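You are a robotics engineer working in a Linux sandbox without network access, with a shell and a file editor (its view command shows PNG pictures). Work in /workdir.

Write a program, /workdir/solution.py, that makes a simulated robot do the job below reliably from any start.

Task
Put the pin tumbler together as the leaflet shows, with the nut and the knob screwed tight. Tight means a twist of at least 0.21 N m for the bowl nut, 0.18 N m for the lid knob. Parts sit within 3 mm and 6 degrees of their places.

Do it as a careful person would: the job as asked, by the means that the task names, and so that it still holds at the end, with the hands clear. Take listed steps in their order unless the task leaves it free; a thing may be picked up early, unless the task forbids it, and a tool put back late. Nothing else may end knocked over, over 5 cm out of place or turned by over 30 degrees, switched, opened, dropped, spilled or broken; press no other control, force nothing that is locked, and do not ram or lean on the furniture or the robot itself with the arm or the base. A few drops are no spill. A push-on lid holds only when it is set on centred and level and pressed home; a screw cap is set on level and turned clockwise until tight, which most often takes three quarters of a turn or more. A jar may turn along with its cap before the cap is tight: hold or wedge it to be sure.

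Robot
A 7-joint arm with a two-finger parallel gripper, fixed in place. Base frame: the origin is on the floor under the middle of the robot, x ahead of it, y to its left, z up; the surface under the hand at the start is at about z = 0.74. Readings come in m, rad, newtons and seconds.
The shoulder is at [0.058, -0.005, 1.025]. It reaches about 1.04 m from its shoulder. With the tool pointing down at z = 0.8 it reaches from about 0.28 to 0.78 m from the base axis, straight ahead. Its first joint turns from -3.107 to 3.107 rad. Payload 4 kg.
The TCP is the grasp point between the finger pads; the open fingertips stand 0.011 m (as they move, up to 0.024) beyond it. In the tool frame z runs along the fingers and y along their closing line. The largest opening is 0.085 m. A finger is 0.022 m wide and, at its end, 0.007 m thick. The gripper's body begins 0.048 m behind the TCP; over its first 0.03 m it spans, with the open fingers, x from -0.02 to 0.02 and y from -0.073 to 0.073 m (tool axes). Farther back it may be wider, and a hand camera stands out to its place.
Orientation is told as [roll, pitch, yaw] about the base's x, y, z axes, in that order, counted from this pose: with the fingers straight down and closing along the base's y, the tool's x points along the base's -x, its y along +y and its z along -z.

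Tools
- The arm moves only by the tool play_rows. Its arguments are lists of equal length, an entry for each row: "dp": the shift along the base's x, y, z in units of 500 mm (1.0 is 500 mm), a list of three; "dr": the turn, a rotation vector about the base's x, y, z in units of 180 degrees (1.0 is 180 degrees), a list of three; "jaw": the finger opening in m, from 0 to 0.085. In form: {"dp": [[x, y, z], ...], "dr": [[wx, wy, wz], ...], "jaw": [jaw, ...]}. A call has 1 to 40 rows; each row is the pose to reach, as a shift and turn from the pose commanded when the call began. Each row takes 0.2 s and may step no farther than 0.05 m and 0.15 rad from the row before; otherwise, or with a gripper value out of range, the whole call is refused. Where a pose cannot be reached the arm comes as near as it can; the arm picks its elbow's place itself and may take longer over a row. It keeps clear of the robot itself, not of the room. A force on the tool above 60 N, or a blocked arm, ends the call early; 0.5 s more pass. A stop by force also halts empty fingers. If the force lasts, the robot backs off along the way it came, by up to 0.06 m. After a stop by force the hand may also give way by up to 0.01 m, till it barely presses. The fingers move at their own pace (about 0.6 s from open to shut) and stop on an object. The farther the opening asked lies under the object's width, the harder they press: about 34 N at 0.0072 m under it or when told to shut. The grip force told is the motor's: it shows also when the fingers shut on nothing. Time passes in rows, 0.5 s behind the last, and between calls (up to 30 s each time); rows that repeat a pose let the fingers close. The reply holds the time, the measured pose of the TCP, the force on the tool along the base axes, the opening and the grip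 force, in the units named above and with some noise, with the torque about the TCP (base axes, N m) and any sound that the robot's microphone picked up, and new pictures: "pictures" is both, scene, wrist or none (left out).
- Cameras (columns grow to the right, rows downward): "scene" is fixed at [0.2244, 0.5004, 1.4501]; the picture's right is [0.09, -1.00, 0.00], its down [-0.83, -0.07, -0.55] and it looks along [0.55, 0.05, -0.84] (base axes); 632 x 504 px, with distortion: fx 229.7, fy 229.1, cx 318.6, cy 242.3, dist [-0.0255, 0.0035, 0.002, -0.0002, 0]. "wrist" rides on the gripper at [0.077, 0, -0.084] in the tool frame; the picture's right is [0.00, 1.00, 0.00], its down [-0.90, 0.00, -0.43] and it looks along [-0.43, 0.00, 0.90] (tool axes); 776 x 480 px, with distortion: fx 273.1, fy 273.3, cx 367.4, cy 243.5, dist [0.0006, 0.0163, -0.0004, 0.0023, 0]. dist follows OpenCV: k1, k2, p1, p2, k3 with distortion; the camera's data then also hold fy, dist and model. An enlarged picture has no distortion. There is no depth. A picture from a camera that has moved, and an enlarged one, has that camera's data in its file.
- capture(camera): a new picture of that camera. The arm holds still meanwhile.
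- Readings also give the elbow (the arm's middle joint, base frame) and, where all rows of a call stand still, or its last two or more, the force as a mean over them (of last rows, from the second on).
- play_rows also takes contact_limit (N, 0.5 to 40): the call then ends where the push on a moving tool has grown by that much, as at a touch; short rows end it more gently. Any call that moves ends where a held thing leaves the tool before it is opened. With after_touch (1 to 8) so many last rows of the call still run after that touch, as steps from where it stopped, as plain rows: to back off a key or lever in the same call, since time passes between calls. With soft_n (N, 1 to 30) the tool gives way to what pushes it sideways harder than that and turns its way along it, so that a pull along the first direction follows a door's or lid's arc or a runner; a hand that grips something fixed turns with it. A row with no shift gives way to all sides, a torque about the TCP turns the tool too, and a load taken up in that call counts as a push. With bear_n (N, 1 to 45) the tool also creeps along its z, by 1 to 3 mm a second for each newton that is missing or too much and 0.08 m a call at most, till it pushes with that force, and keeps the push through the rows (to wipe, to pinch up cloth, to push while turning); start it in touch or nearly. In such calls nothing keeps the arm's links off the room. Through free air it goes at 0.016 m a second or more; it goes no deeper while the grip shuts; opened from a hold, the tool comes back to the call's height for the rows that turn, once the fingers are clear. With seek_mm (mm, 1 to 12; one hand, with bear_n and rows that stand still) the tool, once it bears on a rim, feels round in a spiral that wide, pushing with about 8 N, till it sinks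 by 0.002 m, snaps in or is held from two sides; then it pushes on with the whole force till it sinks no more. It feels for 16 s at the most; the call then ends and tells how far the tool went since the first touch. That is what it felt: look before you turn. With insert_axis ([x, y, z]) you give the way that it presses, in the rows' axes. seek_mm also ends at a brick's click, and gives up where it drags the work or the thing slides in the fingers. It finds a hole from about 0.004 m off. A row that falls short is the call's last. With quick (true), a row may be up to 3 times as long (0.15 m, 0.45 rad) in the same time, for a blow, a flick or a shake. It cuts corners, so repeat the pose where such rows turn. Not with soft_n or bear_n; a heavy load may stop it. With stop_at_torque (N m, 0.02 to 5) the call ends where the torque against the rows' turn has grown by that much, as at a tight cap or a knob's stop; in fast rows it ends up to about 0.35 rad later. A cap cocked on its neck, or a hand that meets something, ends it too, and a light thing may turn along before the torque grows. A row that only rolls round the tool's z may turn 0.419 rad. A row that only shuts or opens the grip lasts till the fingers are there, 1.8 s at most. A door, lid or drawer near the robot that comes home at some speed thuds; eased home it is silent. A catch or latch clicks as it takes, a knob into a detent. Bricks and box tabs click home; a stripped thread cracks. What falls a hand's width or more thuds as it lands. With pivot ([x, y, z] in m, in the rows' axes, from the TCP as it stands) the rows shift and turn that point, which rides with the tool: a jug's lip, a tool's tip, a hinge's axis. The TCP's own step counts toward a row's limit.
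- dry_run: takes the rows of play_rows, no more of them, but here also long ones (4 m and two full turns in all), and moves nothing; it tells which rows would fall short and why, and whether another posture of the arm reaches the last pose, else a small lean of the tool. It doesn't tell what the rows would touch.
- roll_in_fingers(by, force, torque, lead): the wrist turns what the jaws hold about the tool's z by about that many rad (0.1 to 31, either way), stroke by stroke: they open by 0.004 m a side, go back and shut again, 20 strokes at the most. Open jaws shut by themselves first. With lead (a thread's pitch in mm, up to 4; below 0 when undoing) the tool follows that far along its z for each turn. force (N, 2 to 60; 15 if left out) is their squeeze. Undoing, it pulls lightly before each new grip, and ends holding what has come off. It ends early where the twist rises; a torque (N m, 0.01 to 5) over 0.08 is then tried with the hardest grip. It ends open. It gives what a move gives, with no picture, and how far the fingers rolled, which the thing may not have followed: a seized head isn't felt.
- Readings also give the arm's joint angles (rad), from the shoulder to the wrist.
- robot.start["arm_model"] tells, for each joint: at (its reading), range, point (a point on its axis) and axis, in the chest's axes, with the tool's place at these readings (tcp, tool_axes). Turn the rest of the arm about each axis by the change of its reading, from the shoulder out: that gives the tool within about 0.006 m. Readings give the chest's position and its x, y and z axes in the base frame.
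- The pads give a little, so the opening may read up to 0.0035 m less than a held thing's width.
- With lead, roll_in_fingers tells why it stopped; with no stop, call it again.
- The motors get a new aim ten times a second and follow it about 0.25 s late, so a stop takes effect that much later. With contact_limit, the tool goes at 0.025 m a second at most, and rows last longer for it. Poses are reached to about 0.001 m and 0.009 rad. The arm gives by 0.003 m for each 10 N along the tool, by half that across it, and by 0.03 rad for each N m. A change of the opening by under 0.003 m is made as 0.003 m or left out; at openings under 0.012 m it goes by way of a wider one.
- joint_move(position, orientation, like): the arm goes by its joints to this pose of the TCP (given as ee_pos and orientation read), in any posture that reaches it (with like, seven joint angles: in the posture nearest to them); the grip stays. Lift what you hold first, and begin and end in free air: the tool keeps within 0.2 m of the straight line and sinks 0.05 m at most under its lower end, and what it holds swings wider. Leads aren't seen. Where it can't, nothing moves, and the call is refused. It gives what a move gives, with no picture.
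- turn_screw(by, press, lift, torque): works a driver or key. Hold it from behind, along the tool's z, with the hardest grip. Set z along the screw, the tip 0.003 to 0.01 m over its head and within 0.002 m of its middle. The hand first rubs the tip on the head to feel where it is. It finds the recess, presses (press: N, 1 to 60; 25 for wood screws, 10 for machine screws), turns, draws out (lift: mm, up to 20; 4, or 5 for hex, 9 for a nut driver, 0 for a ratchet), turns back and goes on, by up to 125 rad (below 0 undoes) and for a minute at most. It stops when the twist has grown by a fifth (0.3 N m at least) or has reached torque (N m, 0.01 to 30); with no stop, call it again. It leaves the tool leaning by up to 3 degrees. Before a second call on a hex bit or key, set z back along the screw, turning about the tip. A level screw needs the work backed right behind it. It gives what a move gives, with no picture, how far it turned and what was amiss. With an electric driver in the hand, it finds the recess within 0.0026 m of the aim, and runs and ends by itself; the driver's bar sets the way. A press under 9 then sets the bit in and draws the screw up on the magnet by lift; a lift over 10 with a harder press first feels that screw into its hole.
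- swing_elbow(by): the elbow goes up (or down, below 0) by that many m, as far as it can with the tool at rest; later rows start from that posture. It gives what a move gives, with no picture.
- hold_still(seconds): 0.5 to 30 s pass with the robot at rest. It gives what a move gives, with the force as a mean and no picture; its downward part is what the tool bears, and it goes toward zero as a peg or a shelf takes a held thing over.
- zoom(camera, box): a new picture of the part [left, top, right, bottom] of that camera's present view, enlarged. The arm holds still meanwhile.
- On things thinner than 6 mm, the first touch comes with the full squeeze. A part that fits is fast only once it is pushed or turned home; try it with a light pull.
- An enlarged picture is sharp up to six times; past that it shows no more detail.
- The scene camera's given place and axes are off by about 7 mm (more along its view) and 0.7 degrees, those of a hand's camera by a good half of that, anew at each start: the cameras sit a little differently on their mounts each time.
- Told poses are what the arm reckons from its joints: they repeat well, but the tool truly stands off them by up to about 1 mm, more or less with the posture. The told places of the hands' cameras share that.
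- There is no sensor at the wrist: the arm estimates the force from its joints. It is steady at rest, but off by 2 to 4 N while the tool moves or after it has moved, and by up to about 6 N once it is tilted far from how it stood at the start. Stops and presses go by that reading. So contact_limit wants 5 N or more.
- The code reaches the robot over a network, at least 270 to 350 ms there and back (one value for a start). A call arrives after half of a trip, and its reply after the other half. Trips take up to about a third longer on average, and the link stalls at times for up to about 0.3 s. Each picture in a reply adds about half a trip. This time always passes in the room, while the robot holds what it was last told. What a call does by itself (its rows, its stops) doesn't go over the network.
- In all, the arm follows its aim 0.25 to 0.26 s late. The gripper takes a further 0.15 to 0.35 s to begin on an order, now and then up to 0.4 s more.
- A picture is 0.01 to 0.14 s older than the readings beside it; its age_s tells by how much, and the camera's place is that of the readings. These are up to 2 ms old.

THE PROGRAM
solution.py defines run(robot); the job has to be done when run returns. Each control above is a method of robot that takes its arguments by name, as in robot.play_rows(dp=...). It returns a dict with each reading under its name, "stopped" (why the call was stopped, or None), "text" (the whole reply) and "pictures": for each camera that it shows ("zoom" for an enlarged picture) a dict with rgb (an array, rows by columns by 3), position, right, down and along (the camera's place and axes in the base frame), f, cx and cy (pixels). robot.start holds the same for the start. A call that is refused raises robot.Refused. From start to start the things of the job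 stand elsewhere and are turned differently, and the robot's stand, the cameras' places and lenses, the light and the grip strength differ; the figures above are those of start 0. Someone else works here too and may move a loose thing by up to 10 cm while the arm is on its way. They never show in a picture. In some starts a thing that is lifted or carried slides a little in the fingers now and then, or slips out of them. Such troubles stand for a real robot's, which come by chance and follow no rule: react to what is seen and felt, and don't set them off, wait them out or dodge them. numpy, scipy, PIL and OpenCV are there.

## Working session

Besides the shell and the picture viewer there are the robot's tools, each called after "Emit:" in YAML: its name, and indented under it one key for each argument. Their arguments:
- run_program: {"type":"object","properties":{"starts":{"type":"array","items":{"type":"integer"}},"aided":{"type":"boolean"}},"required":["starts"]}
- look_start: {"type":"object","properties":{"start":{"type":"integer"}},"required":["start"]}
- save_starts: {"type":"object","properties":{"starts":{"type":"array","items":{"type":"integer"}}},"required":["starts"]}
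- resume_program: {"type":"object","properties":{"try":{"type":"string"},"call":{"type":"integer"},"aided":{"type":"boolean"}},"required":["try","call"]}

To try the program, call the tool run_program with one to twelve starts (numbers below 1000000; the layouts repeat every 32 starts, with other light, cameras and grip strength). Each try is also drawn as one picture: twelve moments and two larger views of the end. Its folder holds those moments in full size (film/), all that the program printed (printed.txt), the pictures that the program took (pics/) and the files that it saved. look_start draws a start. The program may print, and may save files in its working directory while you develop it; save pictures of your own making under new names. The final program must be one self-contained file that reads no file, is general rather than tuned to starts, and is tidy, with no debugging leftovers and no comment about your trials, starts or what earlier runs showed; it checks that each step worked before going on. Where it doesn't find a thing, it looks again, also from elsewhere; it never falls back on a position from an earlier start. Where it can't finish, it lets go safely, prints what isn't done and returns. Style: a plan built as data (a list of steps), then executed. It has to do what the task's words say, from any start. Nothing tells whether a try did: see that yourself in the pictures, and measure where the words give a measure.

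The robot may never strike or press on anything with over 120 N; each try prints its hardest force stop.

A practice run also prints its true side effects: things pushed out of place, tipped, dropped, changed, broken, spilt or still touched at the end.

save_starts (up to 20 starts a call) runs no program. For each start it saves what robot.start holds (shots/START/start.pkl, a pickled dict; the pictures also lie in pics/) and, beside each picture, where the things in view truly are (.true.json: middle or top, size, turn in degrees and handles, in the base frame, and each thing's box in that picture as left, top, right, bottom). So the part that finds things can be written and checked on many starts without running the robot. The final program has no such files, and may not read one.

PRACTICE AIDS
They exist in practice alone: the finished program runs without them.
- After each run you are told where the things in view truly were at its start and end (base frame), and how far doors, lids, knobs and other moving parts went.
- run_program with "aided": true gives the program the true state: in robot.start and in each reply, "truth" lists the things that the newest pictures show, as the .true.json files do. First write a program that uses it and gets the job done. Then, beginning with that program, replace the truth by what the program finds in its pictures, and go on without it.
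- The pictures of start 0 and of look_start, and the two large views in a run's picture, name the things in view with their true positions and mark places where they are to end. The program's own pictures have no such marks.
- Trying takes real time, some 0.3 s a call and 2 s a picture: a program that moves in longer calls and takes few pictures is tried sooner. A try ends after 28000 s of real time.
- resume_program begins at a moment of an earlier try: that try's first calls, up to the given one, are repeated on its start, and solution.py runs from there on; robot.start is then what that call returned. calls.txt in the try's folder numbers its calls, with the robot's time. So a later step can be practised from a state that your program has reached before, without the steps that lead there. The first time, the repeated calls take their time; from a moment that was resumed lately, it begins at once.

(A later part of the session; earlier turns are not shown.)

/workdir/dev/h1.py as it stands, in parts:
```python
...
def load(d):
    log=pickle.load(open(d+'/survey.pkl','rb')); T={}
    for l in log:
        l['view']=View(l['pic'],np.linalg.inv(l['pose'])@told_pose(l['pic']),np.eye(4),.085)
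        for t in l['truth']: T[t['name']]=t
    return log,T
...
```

```bash
cd /workdir && cat src/40_parts.py; cat dev/h1.py; cat dev/h4.py
```

```text
# ---------------------------------------------------------------- the parts

NEAR, FAR = 1, -1
PEGS = 59.4 * MM * level(np.arange(4) * np.pi / 2)
SPRING_POSTS = [np.array([along, 0, 8]) * MM for along in (-125, -85, -45, -5)]
WASHER_POST = np.array([40, 0, 14]) * MM
NUT_POST = np.array([105, 0, 8]) * MM


@dataclass(eq=False)
class Part:
    """What is known of a kind of part.

    `solids` are tubes (inner radius, outer radius, top; mm) that the hand keeps clear of.
    The jaws close on `width`, `off_axis` from the middle, with their tips `tips` over the
    underside. A part that is not round repeats itself after a turn of `period`.
    """
    name: str
    patch: Patch
    outline: Outline
    solids: list
    period: float = 0.0
    width: float = 0.0
    tips: float = 0.0
    off_axis: float = 0.0
    weight: float = 0.0
    posts: list = field(default_factory=list)

    @property
    def radius(self):
        return max(outer for _, outer, _ in self.solids) * MM

    @property
    def height(self):
        return max(top for _, _, top in self.solids) * MM

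    @property
    def jaw(self):
        return max(self.width + 0.016, 0.028)


BASE_RIM = ring(80, 47.2, 96, FAR, 0.128)
BASE = Part("base", Patch("plain", 0.16, 0.048),
            BASE_RIM + ring(76.8, 51.8, 48) + repeated(ring(3, 63, 12), PEGS),
            solids=[(0, 86, 52), (54, 65, 63)], period=np.pi / 2)
SPRING = Part("spring", Patch("plain", 0.019, 0.038),
              ring(9.25, 37.7, 64, FAR, 0.3) + ring(5.55, 37.7, 48, NEAR, 0.3)
              + ring(9.3, 0.3, 48, NEAR, -0.35),
              solids=[(0, 9.5, 38)], width=0.019, tips=0.018, posts=SPRING_POSTS)
DECK = Part("motor deck", Patch("plain", 0.15, 0.032),
            ring(75, 32.2, 96) + repeated(ring(4.9, 32.2, 12), PEGS),
            solids=[(0, 75, 33), (0, 7, 151)], period=np.pi / 2, width=0.005, tips=0.113,
            weight=5.5)
BOWL = Part("bowl", Patch("blue", 0.17, 0.084),
            ring(85, 84, 72) + ring(81.4, 84, 72) + ring(15, 62, 32) + ring(7.3, 62, 24),
            solids=[(81, 85, 84), (0, 15, 62)], width=0.004, tips=0.054, off_axis=0.0832,
            weight=3.5)
WASHER = Part("washer", Patch("plain", 0.032, 0.005),
              ring(15.8, 4.7, 64, FAR, 0.3) + ring(15.9, 0.3, 64, NEAR, -0.3)
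              + ring(5.6, 4.7, 32, NEAR, 0.3),
              solids=[(0, 16, 5)], width=0.032, tips=-0.003, posts=[WASHER_POST])
NUT = Part("bowl nut", Patch("plain", 0.032, 0.011),
           ring(15.55, 10, 64, FAR, 0.3) + ring(15.55, 1, 64, NEAR, -0.3)
           + ring(5.5, 10.6, 32, NEAR, 0.3),
           solids=[(0, 16, 11)], width=0.0315, tips=0.002, posts=[NUT_POST])
LID = Part("lid", Patch("plain", 0.174, 0.009),
           ring(87, 9.3, 96) + ring(16, 22, 32) + ring(3.75, 22, 16),
           solids=[(0, 87, 9.5), (0, 17, 22)], width=0.033, tips=0.0115, weight=1.0)
KNOB = Part("lid knob", Patch("red", 0.035, 0.018),
            ring(17.35, 19.6, 96, FAR, 0.3, lobes=6, swell=1.25)
            + ring(17.35, 6.4, 96, NEAR, -0.3, lobes=6, swell=1.25)
            + ring(3.5, 19.6, 32, NEAR, 0.3),
            solids=[(0, 18.5, 20)], period=np.pi / 3, width=0.036, tips=0.006)
BOARD = Part("board", Patch("plain", 0.06, 0.008, length=0.3),
             frame(300, 60, 8) + repeated(ring(15.8, 5, 16), [WASHER_POST])
             + repeated(ring(15.5, 10, 24), [NUT_POST]),
             solids=[(0, 30, 8)], period=2 * np.pi)


# ---------------------------------------------------------------- the hand camera

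GOOD_FIT = 0.55


class Eye:
    """Takes pictures with the hand camera and measures parts in them."""

    def __init__(self, arm):
        self.arm = arm
        self.mounts = []
        self.correction = np.eye(4)
        self.wide = self.view_of(arm.robot.start["pictures"]["wrist"])

    def view_of(self, picture):
        self.mounts.append(np.linalg.inv(self.arm.pose) @ told_pose(picture))
        mounts = np.array(self.mounts)
        self.mount = pose_at(np.median(mounts[:, :3, 3], axis=0),
                             Rotation.from_matrix(mounts[:, :3, :3]).mean().as_matrix())
        return View(picture, self.mount, self.correction, self.arm.opening)

    def look(self):
        return self.view_of(self.arm.robot.capture(camera="wrist")["pictures"]["wrist"])

    def zoom(self, part, pose, margin):
        """An enlarged picture of the part with a margin round it."""
        camera = self.arm.pose @ self.mount @ self.correction
        points = carry(pose, part.outline.points)
        pixels = self.wide.project(points, camera)
        scale = self.wide.focal / max((points.mean(axis=0) - camera[:3, 3]) @ camera[:3, 2], 0.05)
        middle = (pixels.min(axis=0) + pixels.max(axis=0)) / 2
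        half = np.maximum(np.ptp(pixels, axis=0) / 2 + margin * scale, 0.055 * scale)
        low = np.clip(middle - half, 0, self.wide.size - 60)
        high = np.clip(middle + half, low + 60, self.wide.size)
        reply = self.arm.robot.zoom(camera="wrist", box=[int(edge) for edge in (*low, *high)])
        return self.view_of(reply["pictures"]["zoom"])

    def measure(self, part, guess, span, rise=0.0, tilt=0.0, any_yaw=False):
        """The pose of a part that stands within `span` of the guess, or None if none does.

        Its height may be off by `rise` and its level by `tilt`.
        """
        view = self.zoom(part, guess, span + rise + 5 * MM)
        step = max(span / 10, 0.5 * MM)
        yaws = [0.0]
        if any_yaw and part.period:
            yaws = np.arange(0, part.period, 0.05)
        if part.patch.length:
            yaws = [end + yaw for end in (0, np.pi) for yaw in np.linspace(-0.06, 0.06, 13)]
        shifts = grid(step, level(0.0) * span, level(np.pi / 2) * span, UP * rise)
        pose = best_of([view], part.outline, [spun(guess, yaw) for yaw in yaws], shifts, step)
        spread = [2 * MM, 2 * MM, rise, tilt, tilt, 0.03 * bool(part.period)]
        pose, quality, _ = fit([view], part.outline, pose, spread)
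        return pose if quality > GOOD_FIT else None

    def measure_held(self, part, held):
        """The part's pose in the tool frame, allowing for a slide or a swing in the fingers."""
        view = self.zoom(part, self.arm.pose @ held, 0.015)
        pads = pose_at([0, 0, fingertip(part.width) - 0.008])
        swings = [view.tool @ pads @ pose_at(np.zeros(3), turn([0, swing, 0]))
                  @ np.linalg.inv(pads) @ held for swing in np.linspace(-0.2, 0.2, 21)]
        across, closing, along = view.tool[:3, :3].T
        shifts = grid(0.7 * MM, across * 4 * MM, closing * 1.4 * MM, along * 8 * MM)
        pose = best_of([view], part.outline, swings, shifts, 0.7 * MM)
        spread = [2 * MM, 2 * MM, 3 * MM, 0.05, 0.05, 0.03 * bool(part.period)]
        pose, quality, _ = fit([view], part.outline, pose, spread)
        if quality < GOOD_FIT:
            raise Trouble(f"the {part.name} is not in the fingers as it should be")
        return np.linalg.inv(view.tool) @ pose

    def calibrate(self, views, base):
        """Fits the camera's place on its mount to views of the base; gives the base's pose."""
        leeway = [5 * MM] * 3 + [0.007] * 3
        base, _, rough = fit(views, BASE_RIM, base, [5 * MM, 5 * MM, 0, 0, 0, 0],
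                             (40, 30, 20, 12, 6, 3), leeway)
        yaws = np.arange(0, BASE.period, 0.01)
        base = best_of(views, BASE.outline, [spun(base, yaw) for yaw in yaws], np.zeros((1, 3)), MM)
        base, quality, fine = fit(views, BASE.outline, base, [MM, MM, 0, 0, 0, 0.02],
                                  (3, 2.5, 2.5), leeway)
        if quality < GOOD_FIT:
            raise Trouble("the base does not show clearly")
        self.correction = self.correction @ rough @ fine
        return base


import glob,pickle,time,sys
exec(''.join(open(f).read() for f in sorted(glob.glob('src/[1-3]*.py'))))
np.set_printoptions(precision=3,suppress=True,linewidth=200)
def load(d):
    log=pickle.load(open(d+'/survey.pkl','rb')); T={}
    for l in log:
        l['view']=View(l['pic'],np.linalg.inv(l['pose'])@told_pose(l['pic']),np.eye(4),.085)
        for t in l['truth']: T[t['name']]=t
    return log,T
DIRS=sorted(glob.glob('runs/010_*')+glob.glob('runs/011_*'))
if __name__=='__main__':
  P={'tumbler base':Patch('grey',.16,.048),'motor deck':Patch('grey',.15,.032),'tumbler lid':Patch('grey',.174,.009),'tumbler bowl':Patch('blue',.17,.084),'lid knob':Patch('red',.035,.018),'spring board':Patch('metal',.06,.008,.3)}
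  for d in DIRS:
    log,T=load(d); vs=[l['view'] for l in log[:3]]; print(d)
    for n,p in P.items():
        t=time.time(); f=spots(vs,p); t=time.time()-t
        own=spots([l['view'] for l in log if l['tag']==n],p)
        fmt=lambda f:' '.join('%.2f(%d)'%(s,1000*apart(q[:3,3],T[n]['centre'])) for q,s in f)
        print('  %-13s %.1fs'%(n,t),fmt(f),' | ',fmt(own))
import glob,pickle,time,sys,json
from PIL import Image
exec(''.join(open(f).read() for f in sorted(glob.glob('src/[1-4]*.py'))))
np.set_printoptions(precision=2,suppress=True,linewidth=200)
CORR=np.array([[0.999994, 0.001802, -0.002951, -0.002194], [-0.001806, 0.999997, -0.00138, -0.005476], [0.002948, 0.001386, 0.999995, 0.002575], [0.0, 0.0, 0.0, 1.0]])
MOUNT=np.array([[-0.001638, -0.902819, -0.430017, 0.076777], [0.999999, -0.001407, -0.000856, 0.000116], [0.000168, -0.430018, 0.90282, -0.084761], [0.0, 0.0, 0.0, 1.0]])
def lv(f,opening,k=1.):
    c=json.load(open(f.replace('.png','.json'))); im=np.array(Image.open(f).convert('RGB'))
    if k!=1:
        im=cv2.resize(im,None,fx=k,fy=k,interpolation=cv2.INTER_AREA); c['f']*=k; c['cx']=(c['cx']+.5)*k-.5; c['cy']=(c['cy']+.5)*k-.5
    c['rgb']=im
    return View(c,MOUNT,CORR,opening)
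def draw(v,o,p,k=1):
    im=cv2.resize(v.rgb,None,fx=k,fy=k,interpolation=cv2.INTER_CUBIC)
    for q in o.seen_in(v,p)[1]: cv2.circle(im,tuple(int(x) for x in np.rint((q+.5)*k-.5)),1,(255,0,255),-1)
    return im
if __name__=='__main__':
  R5,R7,R8='runs/005_start0/pics/','runs/007_start0/pics/','runs/008_start0/pics/'
  cases=[(SPRING,R5+'%03d'%n,.035,upright(x,y,.748)) for n,x,y in ((16,.471,.234),(37,.5,.207),(58,.529,.179),(79,.559,.152))]
  cases+=[(SPRING,R5+'%03d'%n,.019,None) for n in (25,27,46,48,67,69,87,90)]
  cases+=[(WASHER,R7+'181',.048,upright(.592,.121,.754)),(WASHER,R7+'199',.046,upright(.545,.374,.894))]+[(WASHER,R7+n,.032,None) for n in ('186','189','196')]
  cases+=[(NUT,R7+'202',.048,upright(.639,.077,.748)),(NUT,R7+'230',.048,upright(.545,.374,.899))]+[(NUT,R7+n,.032,None) for n in ('210','213','219')]
  cases+=[(KNOB,R8+'262',.055,upright(.756,.0205,.74,.07))]+[(KNOB,f[:-9],.036,None) for f in sorted(glob.glob(R8+'*zoom.png'))[8:]]
  tiles=[]
  for part,f,op,g in cases:
    v=lv(f+'_zoom.png',op)
    if g is None: g=v.tool@pose_at([0,0,part.tips+fingertip(.018 if part is SPRING else part.width)],np.diag([1.,-1,-1]))
    d=np.linalg.norm(carry(g,[0,0,part.height])-v.position); v=lv(f+'_zoom.png',op,4400*d/v.focal[0])
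    p=best_of([v],part.outline,[g],grid(.5*MM,level(0.)*2*MM,level(np.pi/2)*2*MM),.5*MM)
    yw=.03*bool(part.period)
    p1,q1,_=fit([v],part.outline,p,[2*MM,2*MM,3*MM,0,0,yw]); p2,q2,_=fit([v],part.outline,p,[2*MM,2*MM,3*MM,.05,.05,yw])
    e=lambda p:(v.tool[:3,:3].T@(p[:3,3]-g[:3,3])*1000*[1,1,-1],np.degrees(v.tool[:3,:3].T@turn_vector(p[:3,:3]@g[:3,:3].T)))
    print(part.name,f[-3:],'%.2f'%q1,e(p1)[0],' %.2f'%q2,*e(p2))
    tiles.append(cv2.resize(draw(v,part.outline,p1,3)[:,:],(465,288),interpolation=cv2.INTER_AREA))
  while len(tiles)%4: tiles.append(tiles[0]*0)
  Image.fromarray(np.vstack([np.hstack(tiles[i:i+4]) for i in range(0,len(tiles),4)])).save('pics/a.png')
```

```bash
cd /workdir && cat dev/xc.py dev/x3.py dev/x4.py dev/x5.py dev/x6.py; ls runs; ls shots shots/0 shots/0/pics; cat shots/0/pics/*wrist.true.json | head -80
```

```text
import pickle
np.set_printoptions(precision=4,suppress=True,linewidth=200)
def brief(a,tag=''):
    r=a.reply
    print(tag,'t',r.get('time_s'),'p',r.get('ee_pos'),'o',r.get('orientation'),'F',r.get('wrist_force'),'T',r.get('torque'),'open',r.get('opening'),r.get('grip_force'),'q7',r.get('joint angles')[6],'stop',r.get('stopped'))
def show(tag,p,q=None):
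    print(tag,(p[:3,3]*1000).round(2),'rot',np.degrees(turn_vector(p[:3,:3])).round(2),q and round(q,2))
def locate(eye,part,guess,span=4*MM,yaws=(0.,),fyaw=0.):
    v=eye.zoom(carry(guess,part.outline.points),span+4*MM)
    p=best_of(v,part.outline,guess,grid(span/12,span,span,0,yaws),span/12)
    p,q,_=fit([v],part.outline,p,[2*MM,2*MM,.3*MM,0,0,fyaw]); show(part.name,p,q); return p
def inhand(eye,part,guess,fyaw=0.):
    a=eye.arm
    w=a.pose@guess
    v=eye.zoom(carry(w,part.outline.points),6*MM)
    p=best_of(v,part.outline,v.tool@guess,grid(.4*MM,2*MM,2*MM,2*MM),.4*MM)
    p,q,_=fit([v],part.outline,p,[2*MM,2*MM,2*MM,.03,.03,fyaw],(8,6,4,2.5,2.5))
    h=np.linalg.inv(v.tool)@p
    show('inhand '+part.name,np.linalg.inv(guess)@h,q); return h
def pick(a,eye,part,guess,heading,tipz,jaw,width,lift,yaws=(0.,),fyaw=0.,safe=.95):
    R=hand(heading)
    g=pose_at(guess[:3,3]+UP*(tipz+fingertip(width)),R)
    a.jaw=jaw
    hover=shifted(g,UP*(part.height-tipz+.015))
    a.follow(pose_at([*a.position[:2],safe],a.pose[:3,:3]),pose_at([*g[:2,3],safe],R),hover)
    p=locate(eye,part,guess,yaws=yaws,fyaw=fyaw)
    g=pose_at(p[:3,3]+UP*(tipz+fingertip(width)),R)
    a.follow(g,pace=.5); a.settle(g); brief(a,'at grasp')
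    a.set_jaw(0.0); brief(a,'closed')
    h=np.linalg.inv(a.pose)@p
    a.slide(UP*lift); brief(a,'lifted')
    return inhand(eye,part,h,fyaw)
def calibrate(a,eye,c):
    out=bearing(c); vs=[]
    for psi,z in [(0,.89),(-2.0,.89),(0,.97),(2.0,.89)]:
        a.follow(pose_at([c[0],c[1],z],hand(out+psi))); brief(a,'cal')
        vs.append(eye.zoom(carry(upright(*c),BASE.outline.points),.015)); eye.note_mount(dict(position=vs[-1].told[:3,3],right=vs[-1].told[:3,0],down=vs[-1].told[:3,1],along=vs[-1].told[:3,2]))
    o=ring(80, 47.2, 96, -1, 0.128)
    p,q,corr=fit(vs,o,upright(*c),[5*MM,5*MM,0,0,0,0],(30,20,12,6,3),[5*MM]*3+[.007]*3)
    p,q,c2=fit(vs,BASE.outline,p,[MM,MM,0,0,0,.02],(3,2.5,2.5),[5*MM]*3+[.007]*3)
    eye.correction=corr@c2
    show('base',p,q); show('corr',eye.correction)
    return p

CORR=np.array([[0.999994, 0.001802, -0.002951, -0.002194], [-0.001806, 0.999997, -0.00138, -0.005476], [0.002948, 0.001386, 0.999995, 0.002575], [0.0, 0.0, 0.0, 1.0]])
MOUNT=np.array([[-0.001638, -0.902819, -0.430017, 0.076777], [0.999999, -0.001407, -0.000856, 0.000116], [0.000168, -0.430018, 0.90282, -0.084761], [0.0, 0.0, 0.0, 1.0]])
def resume(robot):
    r=robot.play_rows(dp=[[0,0,0]],dr=[[0,0,0]],jaw=[robot.start.get('opening',.03) if not HOLD else 0.],pictures='wrist')
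    robot.start=r
    a=Arm(robot); eye=Eye(a); eye.correction=CORR; eye.mount=MOUNT; a.jaw=0. if HOLD else a.opening
    return a,eye
HOLD=False
def run(robot):
    a,eye=resume(robot)
    c=np.array([.5446,.3740,.74]); out=bearing(c)
    hd=np.radians(-43)
    h=pick(a,eye,WASHER,upright(.592,.122,.754),hd,-.003,.048,.032,.03,safe=.99)
    eye.look()
    tgt=upright(c[0],c[1],.894,yaw_of(a.pose@h))
    g=shifted(tgt,UP*.061)@np.linalg.inv(h)
    a.follow(pose_at([*a.position[:2],g[2,3]+.01],a.pose[:3,:3]),shifted(g,UP*.01),g); brief(a,'over')
    h=inhand(eye,WASHER,h)
    g=shifted(tgt,UP*.061)@np.linalg.inv(h); a.settle(g,h[:3,3]); show('washer at',a.pose@h)
    a.slide(-UP*.066,.004,contact_limit=6); brief(a,'down'); show('washer at',a.pose@h)
    h=inhand(eye,WASHER,h); show('washer at',a.pose@h)
    a.set_jaw(.046); a.slide(UP*.02)
    locate(eye,WASHER,tgt)
    h=pick(a,eye,NUT,upright(.640,.077,.748),hd,.002,.048,.031,.03,safe=.99)
    tgt=upright(c[0],c[1],.899,yaw_of(a.pose@h))
    g=shifted(tgt,UP*.056)@np.linalg.inv(h)
    a.follow(pose_at([*a.position[:2],g[2,3]+.01],a.pose[:3,:3]),shifted(g,UP*.01),g); brief(a,'over')
    h=inhand(eye,NUT,h)
    g=shifted(tgt,UP*.056)@np.linalg.inv(h); a.settle(g,h[:3,3]); show('nut at',a.pose@h)
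    a.slide(-UP*.055,.004,contact_limit=6); brief(a,'down'); show('nut at',a.pose@h); print(a.reply['text'])
    h=inhand(eye,NUT,h); show('nut at',a.pose@h)
    for k in range(5):
        r=a.note(robot.roll_in_fingers(by=18.85,force=20,torque=.3,lead=1.5)); print(r['text'])
        a.jaw=a.opening
        v=eye.zoom(carry(upright(c[0],c[1],.9),NUT.outline.points),.015)
        print([t for t in robot.capture(camera='wrist')['truth'] if 'nut' in t['name']])
        if r['stopped'] or 'twist' in r['text']: break
def run(robot):
    a,eye=resume(robot)
    c=np.array([.5446,.3740,.74]); out=bearing(c)
    a.slide(UP*.06)
    R=hand(out); a.follow(pose_at(np.array([c[0],c[1],.995])-R@[.077,0,0],R))
    eye.zoom(np.array([[c[0],c[1],.95]]),.012)
    l=upright(.705,.235,.74); hd=bearing(l[:3,3])
    h=pick(a,eye,LID,l,hd,.0115,.05,.032,.03,safe=1.0)
    eye.look()
    tgt=upright(c[0],c[1],.910,yaw_of(a.pose@h)+out-hd)
    g=shifted(tgt,UP*.046)@np.linalg.inv(h)
    a.follow(pose_at([*a.position[:2],g[2,3]+.01],a.pose[:3,:3]),shifted(g,UP*.01),g); brief(a,'over')
    h=inhand(eye,LID,h)
    eye.zoom(carry(a.pose@h,[[0,0,.02]]),.03)
    g=shifted(tgt,UP*.046)@np.linalg.inv(h); a.settle(g,h[:3,3]); show('lid at',a.pose@h)
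    a.slide(-UP*.052,.004,contact_limit=6); brief(a,'down'); show('lid at',a.pose@h)
    h=inhand(eye,LID,h); show('lid at',a.pose@h)
    a.set_jaw(.048); a.slide(UP*.035)
    locate(eye,LID,tgt)
    print([t for t in robot.capture(camera='wrist')['truth'] if 'lid' in t['name']])
    k=upright(.757,.022,.74); hd=bearing(k[:3,3]); R=hand(hd); a.jaw=.055
    a.follow(shifted(a.pose,UP*.01),drawn_in(pose_at([.757,.022,.99],R)),pose_at([.757,.022,.80],R))
    k=locate(eye,KNOB,k,yaws=np.arange(12)*np.pi/36,fyaw=.05)
    # pads across the valleys: the closing line lies half a lobe from a lobe
    hd=hd+wrap(yaw_of(k)-hd,np.pi/3); R=hand(hd)
    g=pose_at(k[:3,3]+UP*(.006+fingertip(.034)),R)
    a.follow(g,pace=.5); a.settle(g); brief(a,'at grasp'); a.set_jaw(0.); brief(a,'closed')
    h=np.linalg.inv(a.pose)@k
    a.slide(UP*.03); h=inhand(eye,KNOB,h,.05)
    tgt=upright(c[0],c[1],.955,yaw_of(a.pose@h)+out-hd)
    g=tgt@np.linalg.inv(h)
    a.follow(drawn_in(pose_at([*a.position[:2],g[2,3]+.01],a.pose[:3,:3])),shifted(g,UP*.01),g); brief(a,'over')
    h=inhand(eye,KNOB,h,.05)
    g=tgt@np.linalg.inv(h); a.settle(g,h[:3,3]); show('knob at',a.pose@h)
    a.slide(-UP*.024,.002,contact_limit=6); brief(a,'down'); show('knob at',a.pose@h)
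    h=inhand(eye,KNOB,h,.05); show('knob at',a.pose@h)
    def roll(by,sink=0.,**o):
        n=int(np.ceil(abs(by)/.41)); f=np.arange(1,n+1)/n; z=a.aim[:3,2]
        return a.play(np.outer(f,z*sink),np.outer(f,z*by),**o)
    for s in range(3):
        room=a.reply['joints allow a turn about the tool\'s z of']; print(room)
        by=min(a.reply['joint angles'][6]+2.9,5.3)
        try: roll(by,by/2/np.pi*MM,stop_at_torque=.3)
        except robot.Refused as e:
            print('refused',e); roll(by,stop_at_torque=.3)
        brief(a,'turned %.2f'%by)
        a.set_jaw(.05); brief(a,'open')
        print([t for t in robot.capture(camera='wrist')['truth'] if 'knob' in t['name']])
        roll(-5*np.pi/3 if a.reply['joint angles'][6]+5*np.pi/3<3 else -4*np.pi/3); brief(a,'back')
        a.set_jaw(0.); brief(a,'shut')
def yaws(robot):
    return [(t['name'],t['yaw'],t['foot_top_z'][0]) for t in robot.capture(camera='wrist')['truth'] if t['name'] in('bowl nut','motor deck','tumbler bowl','lid knob','tumbler lid')]
def run(robot):
    a,eye=resume(robot)
    print(yaws(robot))
    a.set_jaw(0.)
    def roll(by,sink=0.,**o):
        n=int(np.ceil(abs(by)/.41)); f=np.arange(1,n+1)/n; z=a.aim[:3,2]
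        return a.play(np.outer(f,z*sink),np.outer(f,z*by),**o)
    for k in range(4):
        r=robot.hold_still(seconds=2); print(r['torque'],r['wrist_force'],r.get('mean force'))
    print(r['text'])
    for s in range(10):
        roll(.02)
        ts=[robot.hold_still(seconds=.5)['torque'][2] for k in range(5)]
        print(s,a.reply['orientation'],a.reply['torque'],ts,np.mean(ts).round(2),yaws(robot) if s%3==2 else '', a.reply['text'].split('\n')[-1])
    a.set_jaw(.048); print(yaws(robot))
    for tq in (.3,.45,.6,.9,1.5):
        r=a.note(robot.roll_in_fingers(by=3,force=20,torque=tq,lead=1.5)); print(tq,r['time_s'],r['text'].split('chest axes')[1].split('\n')[1:]); print(yaws(robot))
import json
def above(point):
    out=bearing(point); R=hand(out,.44,out)
    return drawn_in(pose_at(np.array([point[0],point[1],1.14])-R@[.077,0,-.084],R))
def run(robot):
    a=Arm(robot); eye=Eye(a); T={}; log=[]
    def snap(tag):
        r=robot.capture(camera='wrist')
        for t in r['truth']:
            if t['name']=='coil spring': T[t['name']+str(np.round(t['centre'][:2],2))]=t
            else: T[t['name']]=t
        log.append(dict(tag=tag,pic=r['pictures']['wrist'],pose=a.pose,truth=r['truth']))
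    for k,b in enumerate((8,38,68)):
        g=above(SHOULDER+.55*level(np.radians(b)))
        if k==0: a.unfold(g)
        a.follow(g); snap('survey')
    for n in ('tumbler bowl','motor deck','tumbler base','tumbler lid','lid knob','spring board'):
        if n in T:
            a.follow(above(T[n]['centre'])); snap(n)
    for l in log: l['pic']=dict(l['pic'])
    pickle.dump(log,open('survey.pkl','wb'))

002_start1
003_start0
004_start0
005_start0
006_start0
007_start0
008_start0
009_start0
010_start1
010_start2
010_start3
010_start4
010_start5
010_start6
011_start10
011_start11
011_start12
011_start13
011_start14
011_start15
011_start7
011_start8
011_start9
shots:
0
1
10
11
12
13
14
15
2
3
4
5
6
7
8
9

shots/0:
pics
start.pkl

shots/0/pics:
000_scene.json
000_scene.png
000_scene.true.json
000_wrist.json
000_wrist.png
000_wrist.true.json
{"time_s": 0.0, "things": [{"name": "coil spring", "centre": [0.471, 0.234, 0.767], "size": [0.019, 0.019, 0.038], "yaw": -43.0, "tilt": 0, "foot_top_z": [0.748, 0.786], "box": [423, 199, 444, 222]}, {"name": "coil spring", "centre": [0.5, 0.207, 0.767], "size": [0.019, 0.019, 0.038], "yaw": -43.0, "tilt": 0, "foot_top_z": [0.748, 0.786], "box": [403, 219, 420, 242]}, {"name": "coil spring", "centre": [0.529, 0.179, 0.767], "size": [0.019, 0.019, 0.038], "yaw": -43.0, "tilt": 0, "foot_top_z": [0.748, 0.786], "box": [383, 238, 399, 261]}, {"name": "coil spring", "centre": [0.559, 0.152, 0.767], "size": [0.019, 0.019, 0.038], "yaw": -43.0, "tilt": 0, "foot_top_z": [0.748, 0.786], "box": [365, 256, 378, 279]}, {"name": "motor deck", "centre": [0.26, 0.455, 0.815], "size": [0.15, 0.15, 0.151], "yaw": -10.0, "tilt": 0, "foot_top_z": [0.74, 0.891], "box": [601, -31, 811, 93]}, {"name": "tumbler bowl", "centre": [0.424, 0.661, 0.782], "size":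 [0.17, 0.17, 0.084], "yaw": -6.0, "tilt": 0, "foot_top_z": [0.74, 0.824], "box": [703, 109, 792, 249]}, {"name": "thick washer", "centre": [0.592, 0.122, 0.756], "size": [0.032, 0.032, 0.005], "yaw": -43.0, "tilt": 0, "foot_top_z": [0.754, 0.759], "box": [341, 272, 362, 291]}, {"name": "tumbler lid", "centre": [0.705, 0.235, 0.751], "size": [0.174, 0.174, 0.022], "yaw": -47.0, "tilt": 0, "foot_top_z": [0.74, 0.762], "box": [368, 292, 467, 368]}, {"name": "bowl nut", "centre": [0.64, 0.077, 0.753], "size": [0.032, 0.032, 0.011], "yaw": -43.0, "tilt": 0, "foot_top_z": [0.748, 0.759], "box": [315, 295, 335, 314]}, {"name": "lid knob", "centre": [0.757, 0.022, 0.75], "size": [0.036, 0.036, 0.02], "yaw": 5.0, "tilt": 0, "foot_top_z": [0.74, 0.76], "box": [288, 345, 310, 366]}, {"name": "spring board", "centre": [0.562, 0.149, 0.749], "size": [0.3, 0.06, 0.019], "yaw": -43.0, "tilt": 0, "foot_top_z": [0.74, 0.759], "box": [296, 177, 457, 327]}, {"name": "tumbler base", "centre": [0.544, 0.375, 0.771], "size": [0.172, 0.172, 0.063], "yaw": -45.0, "tilt": 0, "foot_top_z": [0.74, 0.803], "box": [461, 197, 596, 313]}]}
```

View /workdir/start0/pics/000_scene.png

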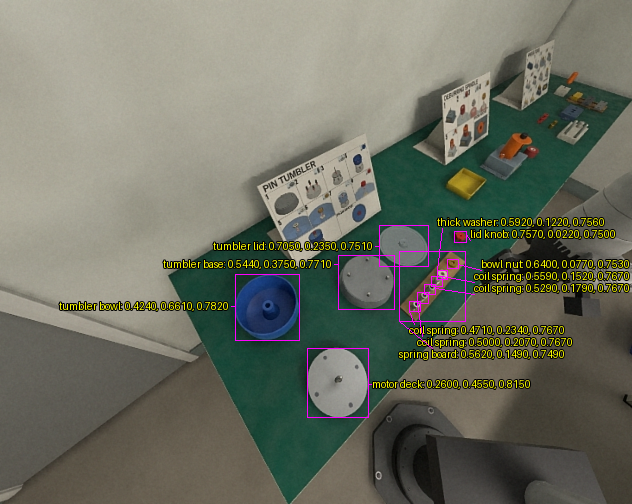

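View /workdir/start0/pics/000_wrist.png

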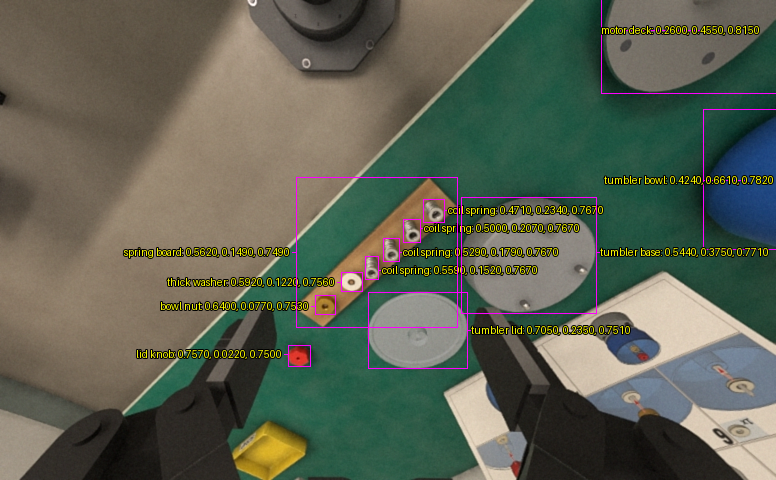

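```bash
cd /workdir && cat dev/x1.py dev/x2.py | head -120; python3 - <<'E'
import json,glob,numpy as np
for s in range(16):
    T={}
    for f in glob.glob(f'shots/{s}/pics/*.true.json'):
        for t in json.load(open(f))['things']:
            if t['name']!='coil spring': T[t['name']]=t
    print(s,' | '.join('%s %.2f %.2f%s'%(n.split()[-1],*T[n]['centre'][:2],' y%d'%T[n]['yaw'] if n in('spring board','tumbler base') else '') for n in ('tumbler base','motor deck','tumbler bowl','tumbler lid','lid knob','spring board') if n in T))
E
```

```text
import pickle
np.set_printoptions(precision=4,suppress=True,linewidth=200)
def brief(a,tag=''):
    r=a.reply
    print(tag,'t',r.get('time_s'),'p',r.get('ee_pos'),'o',r.get('orientation'),'F',r.get('wrist_force'),'T',r.get('torque'),'open',r.get('opening'),r.get('grip_force'),'q7',r.get('joint angles')[6],'stop',r.get('stopped'))
def show(tag,p,q=None):
    print(tag,(p[:3,3]*1000).round(2),'rot',np.degrees(turn_vector(p[:3,:3])).round(2),q and round(q,2))
def locate(eye,part,guess,span=4*MM,yaws=(0.,),fyaw=0.):
    v=eye.zoom(carry(guess,part.outline.points),span+4*MM)
    p=best_of(v,part.outline,guess,grid(span/12,span,span,0,yaws),span/12)
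    p,q,_=fit([v],part.outline,p,[2*MM,2*MM,.3*MM,0,0,fyaw]); show(part.name,p,q); return p
def inhand(eye,part,guess,fyaw=0.):
    a=eye.arm
    w=a.pose@guess
    v=eye.zoom(carry(w,part.outline.points),6*MM)
    p=best_of(v,part.outline,v.tool@guess,grid(.4*MM,2*MM,2*MM,2*MM),.4*MM)
    p,q,_=fit([v],part.outline,p,[2*MM,2*MM,2*MM,.03,.03,fyaw],(8,6,4,2.5,2.5))
    h=np.linalg.inv(v.tool)@p
    show('inhand '+part.name,np.linalg.inv(guess)@h,q); return h
def pick(a,eye,part,guess,heading,tipz,jaw,width,lift,yaws=(0.,),fyaw=0.,safe=.95):
    R=hand(heading)
    g=pose_at(guess[:3,3]+UP*(tipz+fingertip(width)),R)
    a.jaw=jaw
    hover=shifted(g,UP*(part.height-tipz+.015))
    a.follow(pose_at([*a.position[:2],safe],a.pose[:3,:3]),pose_at([*g[:2,3],safe],R),hover)
    p=locate(eye,part,guess,yaws=yaws,fyaw=fyaw)
    g=pose_at(p[:3,3]+UP*(tipz+fingertip(width)),R)
    a.follow(g,pace=.5); a.settle(g); brief(a,'at grasp')
    a.set_jaw(0.0); brief(a,'closed')
    h=np.linalg.inv(a.pose)@p
    a.slide(UP*lift); brief(a,'lifted')
    return inhand(eye,part,h,fyaw)
def calibrate(a,eye,c):
    out=bearing(c); vs=[]
    for psi,z in [(0,.89),(-2.0,.89),(0,.97),(2.0,.89)]:
        a.follow(pose_at([c[0],c[1],z],hand(out+psi))); brief(a,'cal')
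        vs.append(eye.zoom(carry(upright(*c),BASE.outline.points),.015)); eye.note_mount(dict(position=vs[-1].told[:3,3],right=vs[-1].told[:3,0],down=vs[-1].told[:3,1],along=vs[-1].told[:3,2]))
    o=ring(80, 47.2, 96, -1, 0.128)
    p,q,corr=fit(vs,o,upright(*c),[5*MM,5*MM,0,0,0,0],(30,20,12,6,3),[5*MM]*3+[.007]*3)
    p,q,c2=fit(vs,BASE.outline,p,[MM,MM,0,0,0,.02],(3,2.5,2.5),[5*MM]*3+[.007]*3)
    eye.correction=corr@c2
    show('base',p,q); show('corr',eye.correction)
    return p
def run(robot):
    a=Arm(robot); eye=Eye(a)
    T={}
    for t in robot.start['truth']: T.setdefault(t['name'],[]).append(upright(*t['centre'][:2],t['foot_top_z'][0],np.radians(t['yaw'])))
    c=T['tumbler base'][0][:3,3]
    a.unfold(pose_at([c[0]-.05,c[1]-.05,1.03],hand(bearing(c))))
    base=calibrate(a,eye,c)
    hd=yaw_of(T['spring board'][0])
    for k in range(4):
        h=pick(a,eye,SPRING,T['coil spring'][k],hd,.018,.035,.018,.03,safe=.87)
        tgt=upright(*carry(base,SEATS[k]+UP*.0518),yaw_of(a.pose@h))
        g=shifted(tgt,UP*.016)@np.linalg.inv(h)
        a.follow(shifted(a.pose,UP*.06),shifted(g,UP*.025),g); brief(a,'over')
        h=inhand(eye,SPRING,h)
        g=shifted(tgt,UP*.016)@np.linalg.inv(h)
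        a.settle(g,h[:3,3]); brief(a,'settled'); show('spring at',a.pose@h)
        a.slide(-UP*.019,.003,contact_limit=6); brief(a,'down'); show('spring at',a.pose@h); print(a.reply['text'][:300])
        a.set_jaw(.035); a.slide(UP*.04)
    eye.look()
    d=T['motor deck'][0]@upright(0,0,0,np.pi/4)
    h=pick(a,eye,DECK,d,bearing(d[:3,3]),.113,.03,.006,.03,fyaw=.03)
    eye.look()
    y0=yaw_of(a.pose@h)+bearing(c)-bearing(a.position)
    tgt=upright(*base[:2,3],.792+.038-.028,y0+wrap(yaw_of(base)-y0,np.pi/2))
    g=shifted(tgt,UP*.02)@np.linalg.inv(h)
    a.follow(shifted(a.pose,UP*.08),shifted(g,UP*.03),g); brief(a,'over')
    h=inhand(eye,DECK,h,.03)
    g=shifted(tgt,UP*.02)@np.linalg.inv(h)
    a.settle(g,h[:3,3]); brief(a,'settled'); show('deck at',a.pose@h)
    robot.zoom(camera='scene',box=[320,230,420,310])
    a.slide(-UP*.025,.003,contact_limit=10); brief(a,'down'); show('deck at',a.pose@h)
    a.set_jaw(.03); a.slide(UP*.05)
    p=locate(eye,DECK,tgt,fyaw=.03)
    pickle.dump(dict(corr=eye.correction,mounts=eye.mounts,base=base,deck=p),open('state.pkl','wb'))
    print('corr',eye.correction.round(6).tolist(),'mount',eye.mount.round(6).tolist())
def run(robot):
    print(list(robot.start))
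    a,eye=resume(robot)
    c=np.array([.5447,.3743,.74]); out=bearing(c)
    # servo test
    g=pose_at([c[0],c[1],1.0],hand(out)); a.follow(g); p0=a.position; R0=a.pose[:3,:3]; cum=np.zeros(3)
    rad,tan=level(out),level(out+np.pi/2)
    for d,n in [(-UP*2,2),(tan*.4,5),(-tan*.4,6),(rad*.4,5),(-rad*.4,6),(-UP*2,2)]:
        for k in range(n):
            a.play([d*MM]); cum+=d; m=(a.position-p0)*1000
            print('cmd',np.array([cum@rad,cum@tan,cum[2]]).round(2),'meas',np.array([m@rad,m@tan,m[2]]).round(2),'rot',(turn_vector(a.pose[:3,:3]@R0.T)*1000).round(0),a.reply['joint angles'])
    # rod from above
    R=hand(out); a.follow(pose_at(np.array([c[0],c[1],.985])-R@[.077,0,0],R))
    eye.zoom(carry(upright(c[0],c[1],.80),DECK.outline.points),.005)
    eye.zoom(np.array([[c[0],c[1],.95]]),.012)
    # bowl by the rim
    b=upright(.424,.661,.74); ob=bearing(b[:3,3])
    R=hand(ob-np.pi/2); a.jaw=.03
    g=pose_at(b[:3,3]-level(ob)*.0832+UP*(.084-.030+fingertip(.004)),R)
    a.follow(shifted(a.pose,UP*.01),pose_at([*g[:2,3],.99],R),shifted(g,UP*.045)); brief(a,'hover')
    eye.look()
    b=locate(eye,BOWL,b)
    g=pose_at(b[:3,3]-level(ob)*.0832+UP*(.084-.030+fingertip(.004)),R)
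    a.follow(g,pace=.5); brief(a,'at'); a.set_jaw(0.); brief(a,'closed')
    h=np.linalg.inv(a.pose)@b
    a.slide(UP*.03); brief(a,'lifted')
    h=inhand(eye,BOWL,h); eye.look()
    y0=yaw_of(a.pose@h)+out-ob
    tgt=upright(c[0],c[1],.8325,y0)
    g=shifted(tgt,UP*.126)@np.linalg.inv(h)
    a.follow(drawn_in(pose_at([*a.position[:2],g[2,3]+.005],a.pose[:3,:3])),shifted(g,UP*.005),g,pace=.7); brief(a,'over')
    h=inhand(eye,BOWL,h)
    g=shifted(tgt,UP*.123)@np.linalg.inv(h); a.follow(g); show('bowl at',a.pose@h)
    a.slide(-UP*.128,.005,contact_limit=8); brief(a,'down'); show('bowl at',a.pose@h); print(a.reply['text'])
    h=inhand(eye,BOWL,h)
    a.set_jaw(.025); a.slide(UP*.05)
    locate(eye,BOWL,tgt)
    R=hand(out); a.follow(pose_at([*a.position[:2],.99],a.pose[:3,:3]),pose_at(np.array([c[0],c[1],.985])-R@[.077,0,0],R))
    locate(eye,BOWL,tgt)
    eye.zoom(np.array([[c[0],c[1],.95]]),.012)
0 base 0.54 0.38 y-45 | deck 0.26 0.46 | bowl 0.42 0.66 | lid 0.70 0.23 | knob 0.76 0.02 | board 0.56 0.15 y-43
1 deck 0.24 0.52 | bowl 0.32 0.74 | lid 0.69 0.36 | knob 0.59 0.18 | board 0.54 0.12 y-49
2 deck 0.20 0.48 | bowl 0.30 0.70 | lid 0.69 0.22 | knob 0.83 0.07 | board 0.50 0.10 y-42
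3 base 0.44 0.41 y-45 | deck 0.15 0.52 | bowl 0.35 0.78 | lid 0.64 0.25 | knob 0.77 0.09
4 deck 0.31 0.41 | bowl 0.37 0.68 | lid 0.72 0.18 | knob 0.85 0.08 | board 0.61 0.05 y-38
5 base 0.51 0.41 y-45 | deck 0.26 0.48 | bowl 0.40 0.77 | lid 0.70 0.27 | knob 0.72 0.09 | board 0.53 0.18 y-53
6 base 0.54 0.45 y-45 | deck 0.26 0.46 | bowl 0.39 0.63 | lid 0.73 0.32 | knob 0.88 0.18
7 base 0.58 0.34 y-45 | deck 0.32 0.40 | bowl 0.44 0.56 | lid 0.79 0.19 | knob 0.92 0.06
8 deck 0.28 0.46 | bowl 0.44 0.64 | lid 0.78 0.29 | knob 0.87 0.10
9 base 0.58 0.41 y-45 | deck 0.33 0.43 | bowl 0.39 0.67 | lid 0.82 0.28 | knob 0.80 0.02 | board 0.62 0.09 y-43
10 deck 0.22 0.40 | bowl 0.33 0.59 | lid 0.69 0.20 | knob 0.81 0.03 | board 0.57 0.08 y-43
11 base 0.51 0.34 y-45 | deck 0.28 0.37 | bowl 0.32 0.63 | lid 0.66 0.18 | knob 0.73 -0.02
12 base 0.61 0.38 y-45 | deck 0.31 0.47 | bowl 0.49 0.62 | lid 0.83 0.28 | knob 0.84 0.07 | board 0.62 0.16 y-39
13 base 0.58 0.41 y-45 | deck 0.33 0.50 | bowl 0.52 0.80 | lid 0.75 0.26 | knob 0.82 0.08 | board 0.62 0.12 y-44
14 deck 0.28 0.40 | bowl 0.46 0.57 | lid 0.74 0.22 | knob 0.88 0.12
15 base 0.47 0.38 y-45 | deck 0.19 0.41 | bowl 0.34 0.56 | lid 0.61 0.23 | knob 0.71 0.09 | board 0.46 0.14 y-42
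```

```bash
cd /workdir && cat runs/008_start0/printed.txt | cut -c1-260 | tail -40; cat runs/007_start0/printed.txt | cut -c1-400 | tail -60
```

```text
lifted t 487.0 p [0.7051, 0.2339, 0.8037] o [-0.002, -0.003, -2.791] F [0.2, 0.9, -1.8] T [-0.21, 0.04, -0.1] open 0.0333 33.8 q7 -0.007 stop None
inhand lid [ 0.54  0.14 -0.05] rot [ 0.16 -0.03  0.  ] 0.89
over t 491.9 p [0.5439, 0.3746, 0.9895] o [0.007, 0.002, -2.482] F [0.6, -0.4, -1.1] T [0.17, -0.14, 0.15] open 0.0333 33.7 q7 0.01 stop None
inhand lid [-0.01 -0.01  0.02] rot [-0.04  0.02 -0.  ] 0.93
lid at [544.55 373.23 955.39] rot [-0.28 -0.35 17.59] None
down t 500.9 p [0.544, 0.3736, 0.9439] o [0.003, 0.004, -2.482] F [1.1, 0.5, 0.1] T [-0.05, 0.1, -0.02] open 0.0333 34.1 q7 0.012 stop stopped in row 13: the force on the tool changed by as much as was asked; the commanded pose now lies on the row's line, as f
lid at [544.58 373.72 910.09] rot [ 0.03 -0.44 17.7 ] None
inhand lid [-0.09  0.01 -0.06] rot [0.15 0.37 0.  ] 0.95
lid at [544.49 373.71 910.03] rot [ 0.12 -0.05 17.71] None
lid [544.45 373.67 910.11] rot [ 0.    0.   17.64] 0.92
[{'name': 'tumbler lid', 'centre': [0.544, 0.374, 0.921], 'size': [0.174, 0.174, 0.022], 'yaw': -29.0, 'tilt': 0, 'foot_top_z': [0.91, 0.932]}, {'name': 'lid knob', 'centre': [0.757, 0.022, 0.75], 'size': [0.036, 0.036, 0.02], 'yaw': 5.0, 'tilt': 0, 'foot_top_
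knob [756.28  20.44 740.02] rot [0.   0.   4.28] 0.83
at grasp t 513.5 p [0.7562, 0.0203, 0.7689] o [-0.003, -0.006, -3.07] F [0.2, -0.1, 0.5] T [0.24, 0.09, 0.04] open 0.055 0.0 q7 0.087 stop None
closed t 515.7 p [0.7562, 0.0202, 0.7688] o [-0.002, -0.006, -3.07] F [0.6, -0.1, 0.1] T [0.26, 0.12, 0.06] open 0.0365 33.8 q7 0.086 stop None
inhand knob [-0.72 -0.65 -0.46] rot [-1.07  1.11 -0.03] 0.87
over t 522.0 p [0.5444, 0.3747, 0.9843] o [-0.023, 0.016, -2.485] F [0.6, 0.3, 1.8] T [0.04, -0.04, -0.17] open 0.0365 34.1 q7 0.019 stop None
inhand knob [-0.05 -0.03 -0.06] rot [-0.08  0.06  0.02] 0.89
knob at [544.67 374.22 954.99] rot [ 0.07 -0.08 37.8 ] None
down t 529.4 p [0.5444, 0.3737, 0.9644] o [-0.023, 0.016, -2.485] F [-0.3, 1.0, 0.6] T [0.0, -0.27, 0.01] open 0.0365 33.3 q7 0.021 stop stopped in row 12: the force on the tool changed by as much as was asked; the commanded pose now lies on the row's line, as
knob at [544.27 373.82 935.09] rot [ 0.07 -0.08 37.8 ] None
inhand knob [-0.08  0.02  0.12] rot [0.1  1.06 0.13] 0.92
knob at [544.2  373.79 935.21] rot [-0.18  0.98 37.93] None
[3.491, -3.316]
turned 2.92 t 534.2 p [0.5452, 0.374, 0.9638] o [0.018, -0.024, 0.878] F [0.9, -0.2, -1.1] T [0.07, -0.08, 0.01] open 0.0358 33.2 q7 -2.466 stop None
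open t 535.8 p [0.5452, 0.374, 0.9638] o [0.018, -0.022, 0.878] F [0.6, 0.5, -0.6] T [0.12, 0.11, -0.02] open 0.0499 0.1 q7 -2.468 stop None
[{'name': 'lid knob', 'centre': [0.544, 0.374, 0.945], 'size': [0.036, 0.036, 0.02], 'yaw': -129.0, 'tilt': 0, 'foot_top_z': [0.935, 0.955]}]
back t 541.7 p [0.5451, 0.374, 0.964] o [0.033, 0.007, -0.167] F [-0.1, 1.0, -0.3] T [-0.11, -0.05, 0.03] open 0.0499 0.1 q7 1.881 stop None
shut t 543.9 p [0.545, 0.3736, 0.9639] o [0.03, 0.007, -0.173] F [0.2, 0.8, -0.2] T [-0.09, 0.04, -0.05] open 0.0365 33.6 q7 1.878 stop None
[5.411, -1.222]
turned 4.78 t 549.5 p [0.5451, 0.3738, 0.9624] o [0.005, -0.03, 1.333] F [-0.1, 1.1, -0.1] T [-0.12, -0.19, -0.08] open 0.0358 34.0 q7 -2.018 stop None
open t 551.9 p [0.545, 0.3743, 0.9633] o [0.014, -0.026, 1.334] F [-0.7, -0.2, 0.4] T [0.15, -0.17, -0.21] open 0.0499 0.0 q7 -2.025 stop None
[{'name': 'lid knob', 'centre': [0.545, 0.375, 0.945], 'size': [0.036, 0.036, 0.02], 'yaw': -42.0, 'tilt': 0, 'foot_top_z': [0.935, 0.955]}]
back t 556.9 p [0.5449, 0.3741, 0.9636] o [0.024, 0.021, -0.754] F [0.2, 0.5, -0.6] T [0.17, 0.01, -0.01] open 0.0499 0.1 q7 1.363 stop None
shut t 559.2 p [0.5448, 0.3743, 0.9633] o [0.023, 0.021, -0.757] F [0.9, 0.6, -0.6] T [0.16, 0.1, 0.02] open 0.0365 33.6 q7 1.361 stop None
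[4.887, -1.745]
turned 4.26 t 564.4 p [0.545, 0.3739, 0.9616] o [0.005, -0.032, 1.262] F [-0.5, 1.0, 0.2] T [-0.09, -0.21, 0.05] open 0.0358 33.0 q7 -2.115 stop None
open t 566.8 p [0.5443, 0.3735, 0.9623] o [0.011, -0.03, 1.262] F [-0.4, 1.6, -0.5] T [-0.2, -0.08, -0.14] open 0.0499 0.0 q7 -2.117 stop None
[{'name': 'lid knob', 'centre': [0.545, 0.375, 0.944], 'size': [0.036, 0.036, 0.02], 'yaw': 74.0, 'tilt': 0, 'foot_top_z': [0.934, 0.954]}]
back t 571.7 p [0.5445, 0.3739, 0.9623] o [0.023, 0.023, -0.831] F [-0.8, 0.3, -1.0] T [-0.05, -0.17, -0.16] open 0.0499 0.0 q7 1.276 stop None
shut t 573.3 p [0.5452, 0.3741, 0.9625] o [0.023, 0.023, -0.831] F [0.7, 1.3, 0.2] T [0.01, -0.17, -0.11] open 0.0365 33.8 q7 1.278 stop None
ee_pos: [0.5454, 0.374, 0.9331]
orientation: [0.009, -0.003, 2.393]
wrist_force: [1.0, 0.2, 0.1]
torque: [-0.07, 0.25, 0.06]
opening: 0.0317
grip_force: 33.7
joint angles: [0.813, 0.834, 0.38, 0.977, -0.284, 1.384, -1.243]
elbow: [0.28, 0.224, 1.305]
joints allow a turn about the tool's z of: [2.094, -4.712]
chest position: [-0.0002, -0.0, 1.0248]
chest axes: [[1.0, 0.0, 0.0], [0.0, 1.0, 0.0], [0.0, 0.0, 1.0]]
stopped in row 14: the force on the tool changed by as much as was asked; the commanded pose now lies on the row's line, as far along as the tool got
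inhand nut [-0.52  0.64 -0.58] rot [0.58 0.29 0.  ] 0.6
nut at [543.85 375.12 907.07] rot [0.67 0.24 0.  ] None
time_s: 336.4
ee_pos: [0.545, 0.3736, 0.9307]
orientation: [0.012, 0.009, 0.647]
wrist_force: [0.2, 1.6, 0.2]
mean force: [0.14, 1.33, 0.23]
torque: [-0.1, 0.12, -0.05]
opening: 0.0477
grip_force: 0.1
joint angles: [0.878, 0.855, 0.553, 0.99, -0.424, 1.405, -2.908]
elbow: [0.269, 0.2421, 1.2979]
chest position: [-0.0002, -0.0, 1.0248]
chest axes: [[1.0, 0.0, 0.0], [0.0, 1.0, 0.0], [0.0, 0.0, 1.0]]
fingers rolled: 14.312
strokes: 6
[{'name': 'bowl nut', 'centre': [0.545, 0.374, 0.91], 'size': [0.032, 0.032, 0.011], 'yaw': -143.0, 'tilt': 0, 'foot_top_z': [0.905, 0.916]}]
time_s: 397.9
ee_pos: [0.5454, 0.3745, 0.9286]
orientation: [0.012, 0.005, 0.819]
wrist_force: [0.8, 0.3, -0.4]
mean force: [0.92, 0.38, -0.51]
torque: [-0.03, 0.05, -0.04]
opening: 0.0477
grip_force: 0.1
joint angles: [0.86, 0.852, 0.504, 0.99, -0.389, 1.391, -2.756]
elbow: [0.273, 0.2369, 1.3001]
chest position: [-0.0002, -0.0, 1.0248]
chest axes: [[1.0, 0.0, 0.0], [0.0, 1.0, 0.0], [0.0, 0.0, 1.0]]
fingers rolled: 12.392
strokes: 5
[{'name': 'bowl nut', 'centre': [0.545, 0.375, 0.907], 'size': [0.032, 0.032, 0.011], 'yaw': -130.0, 'tilt': 0, 'foot_top_z': [0.902, 0.913]}]
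time_s: 466.4
ee_pos: [0.5451, 0.3744, 0.9262]
orientation: [-0.007, -0.025, 2.967]
wrist_force: [-0.1, 1.1, 0.4]
mean force: [-0.48, 1.06, 0.46]
torque: [-0.09, 0.09, -0.12]
opening: 0.048
grip_force: 0.0
joint angles: [0.656, 0.831, 0.03, 0.974, -0.045, 1.349, -0.801]
elbow: [0.3089, 0.1849, 1.309]
chest position: [-0.0002, -0.0, 1.0248]
chest axes: [[1.0, 0.0, 0.0], [0.0, 1.0, 0.0], [0.0, 0.0, 1.0]]
fingers rolled: 10.996
strokes: 6
stopped: the twist at the wrist rose to the torque asked for
[{'name': 'bowl nut', 'centre': [0.544, 0.375, 0.904], 'size': [0.032, 0.032, 0.011], 'yaw': -53.0, 'tilt': 0, 'foot_top_z': [0.899, 0.91]}]
```

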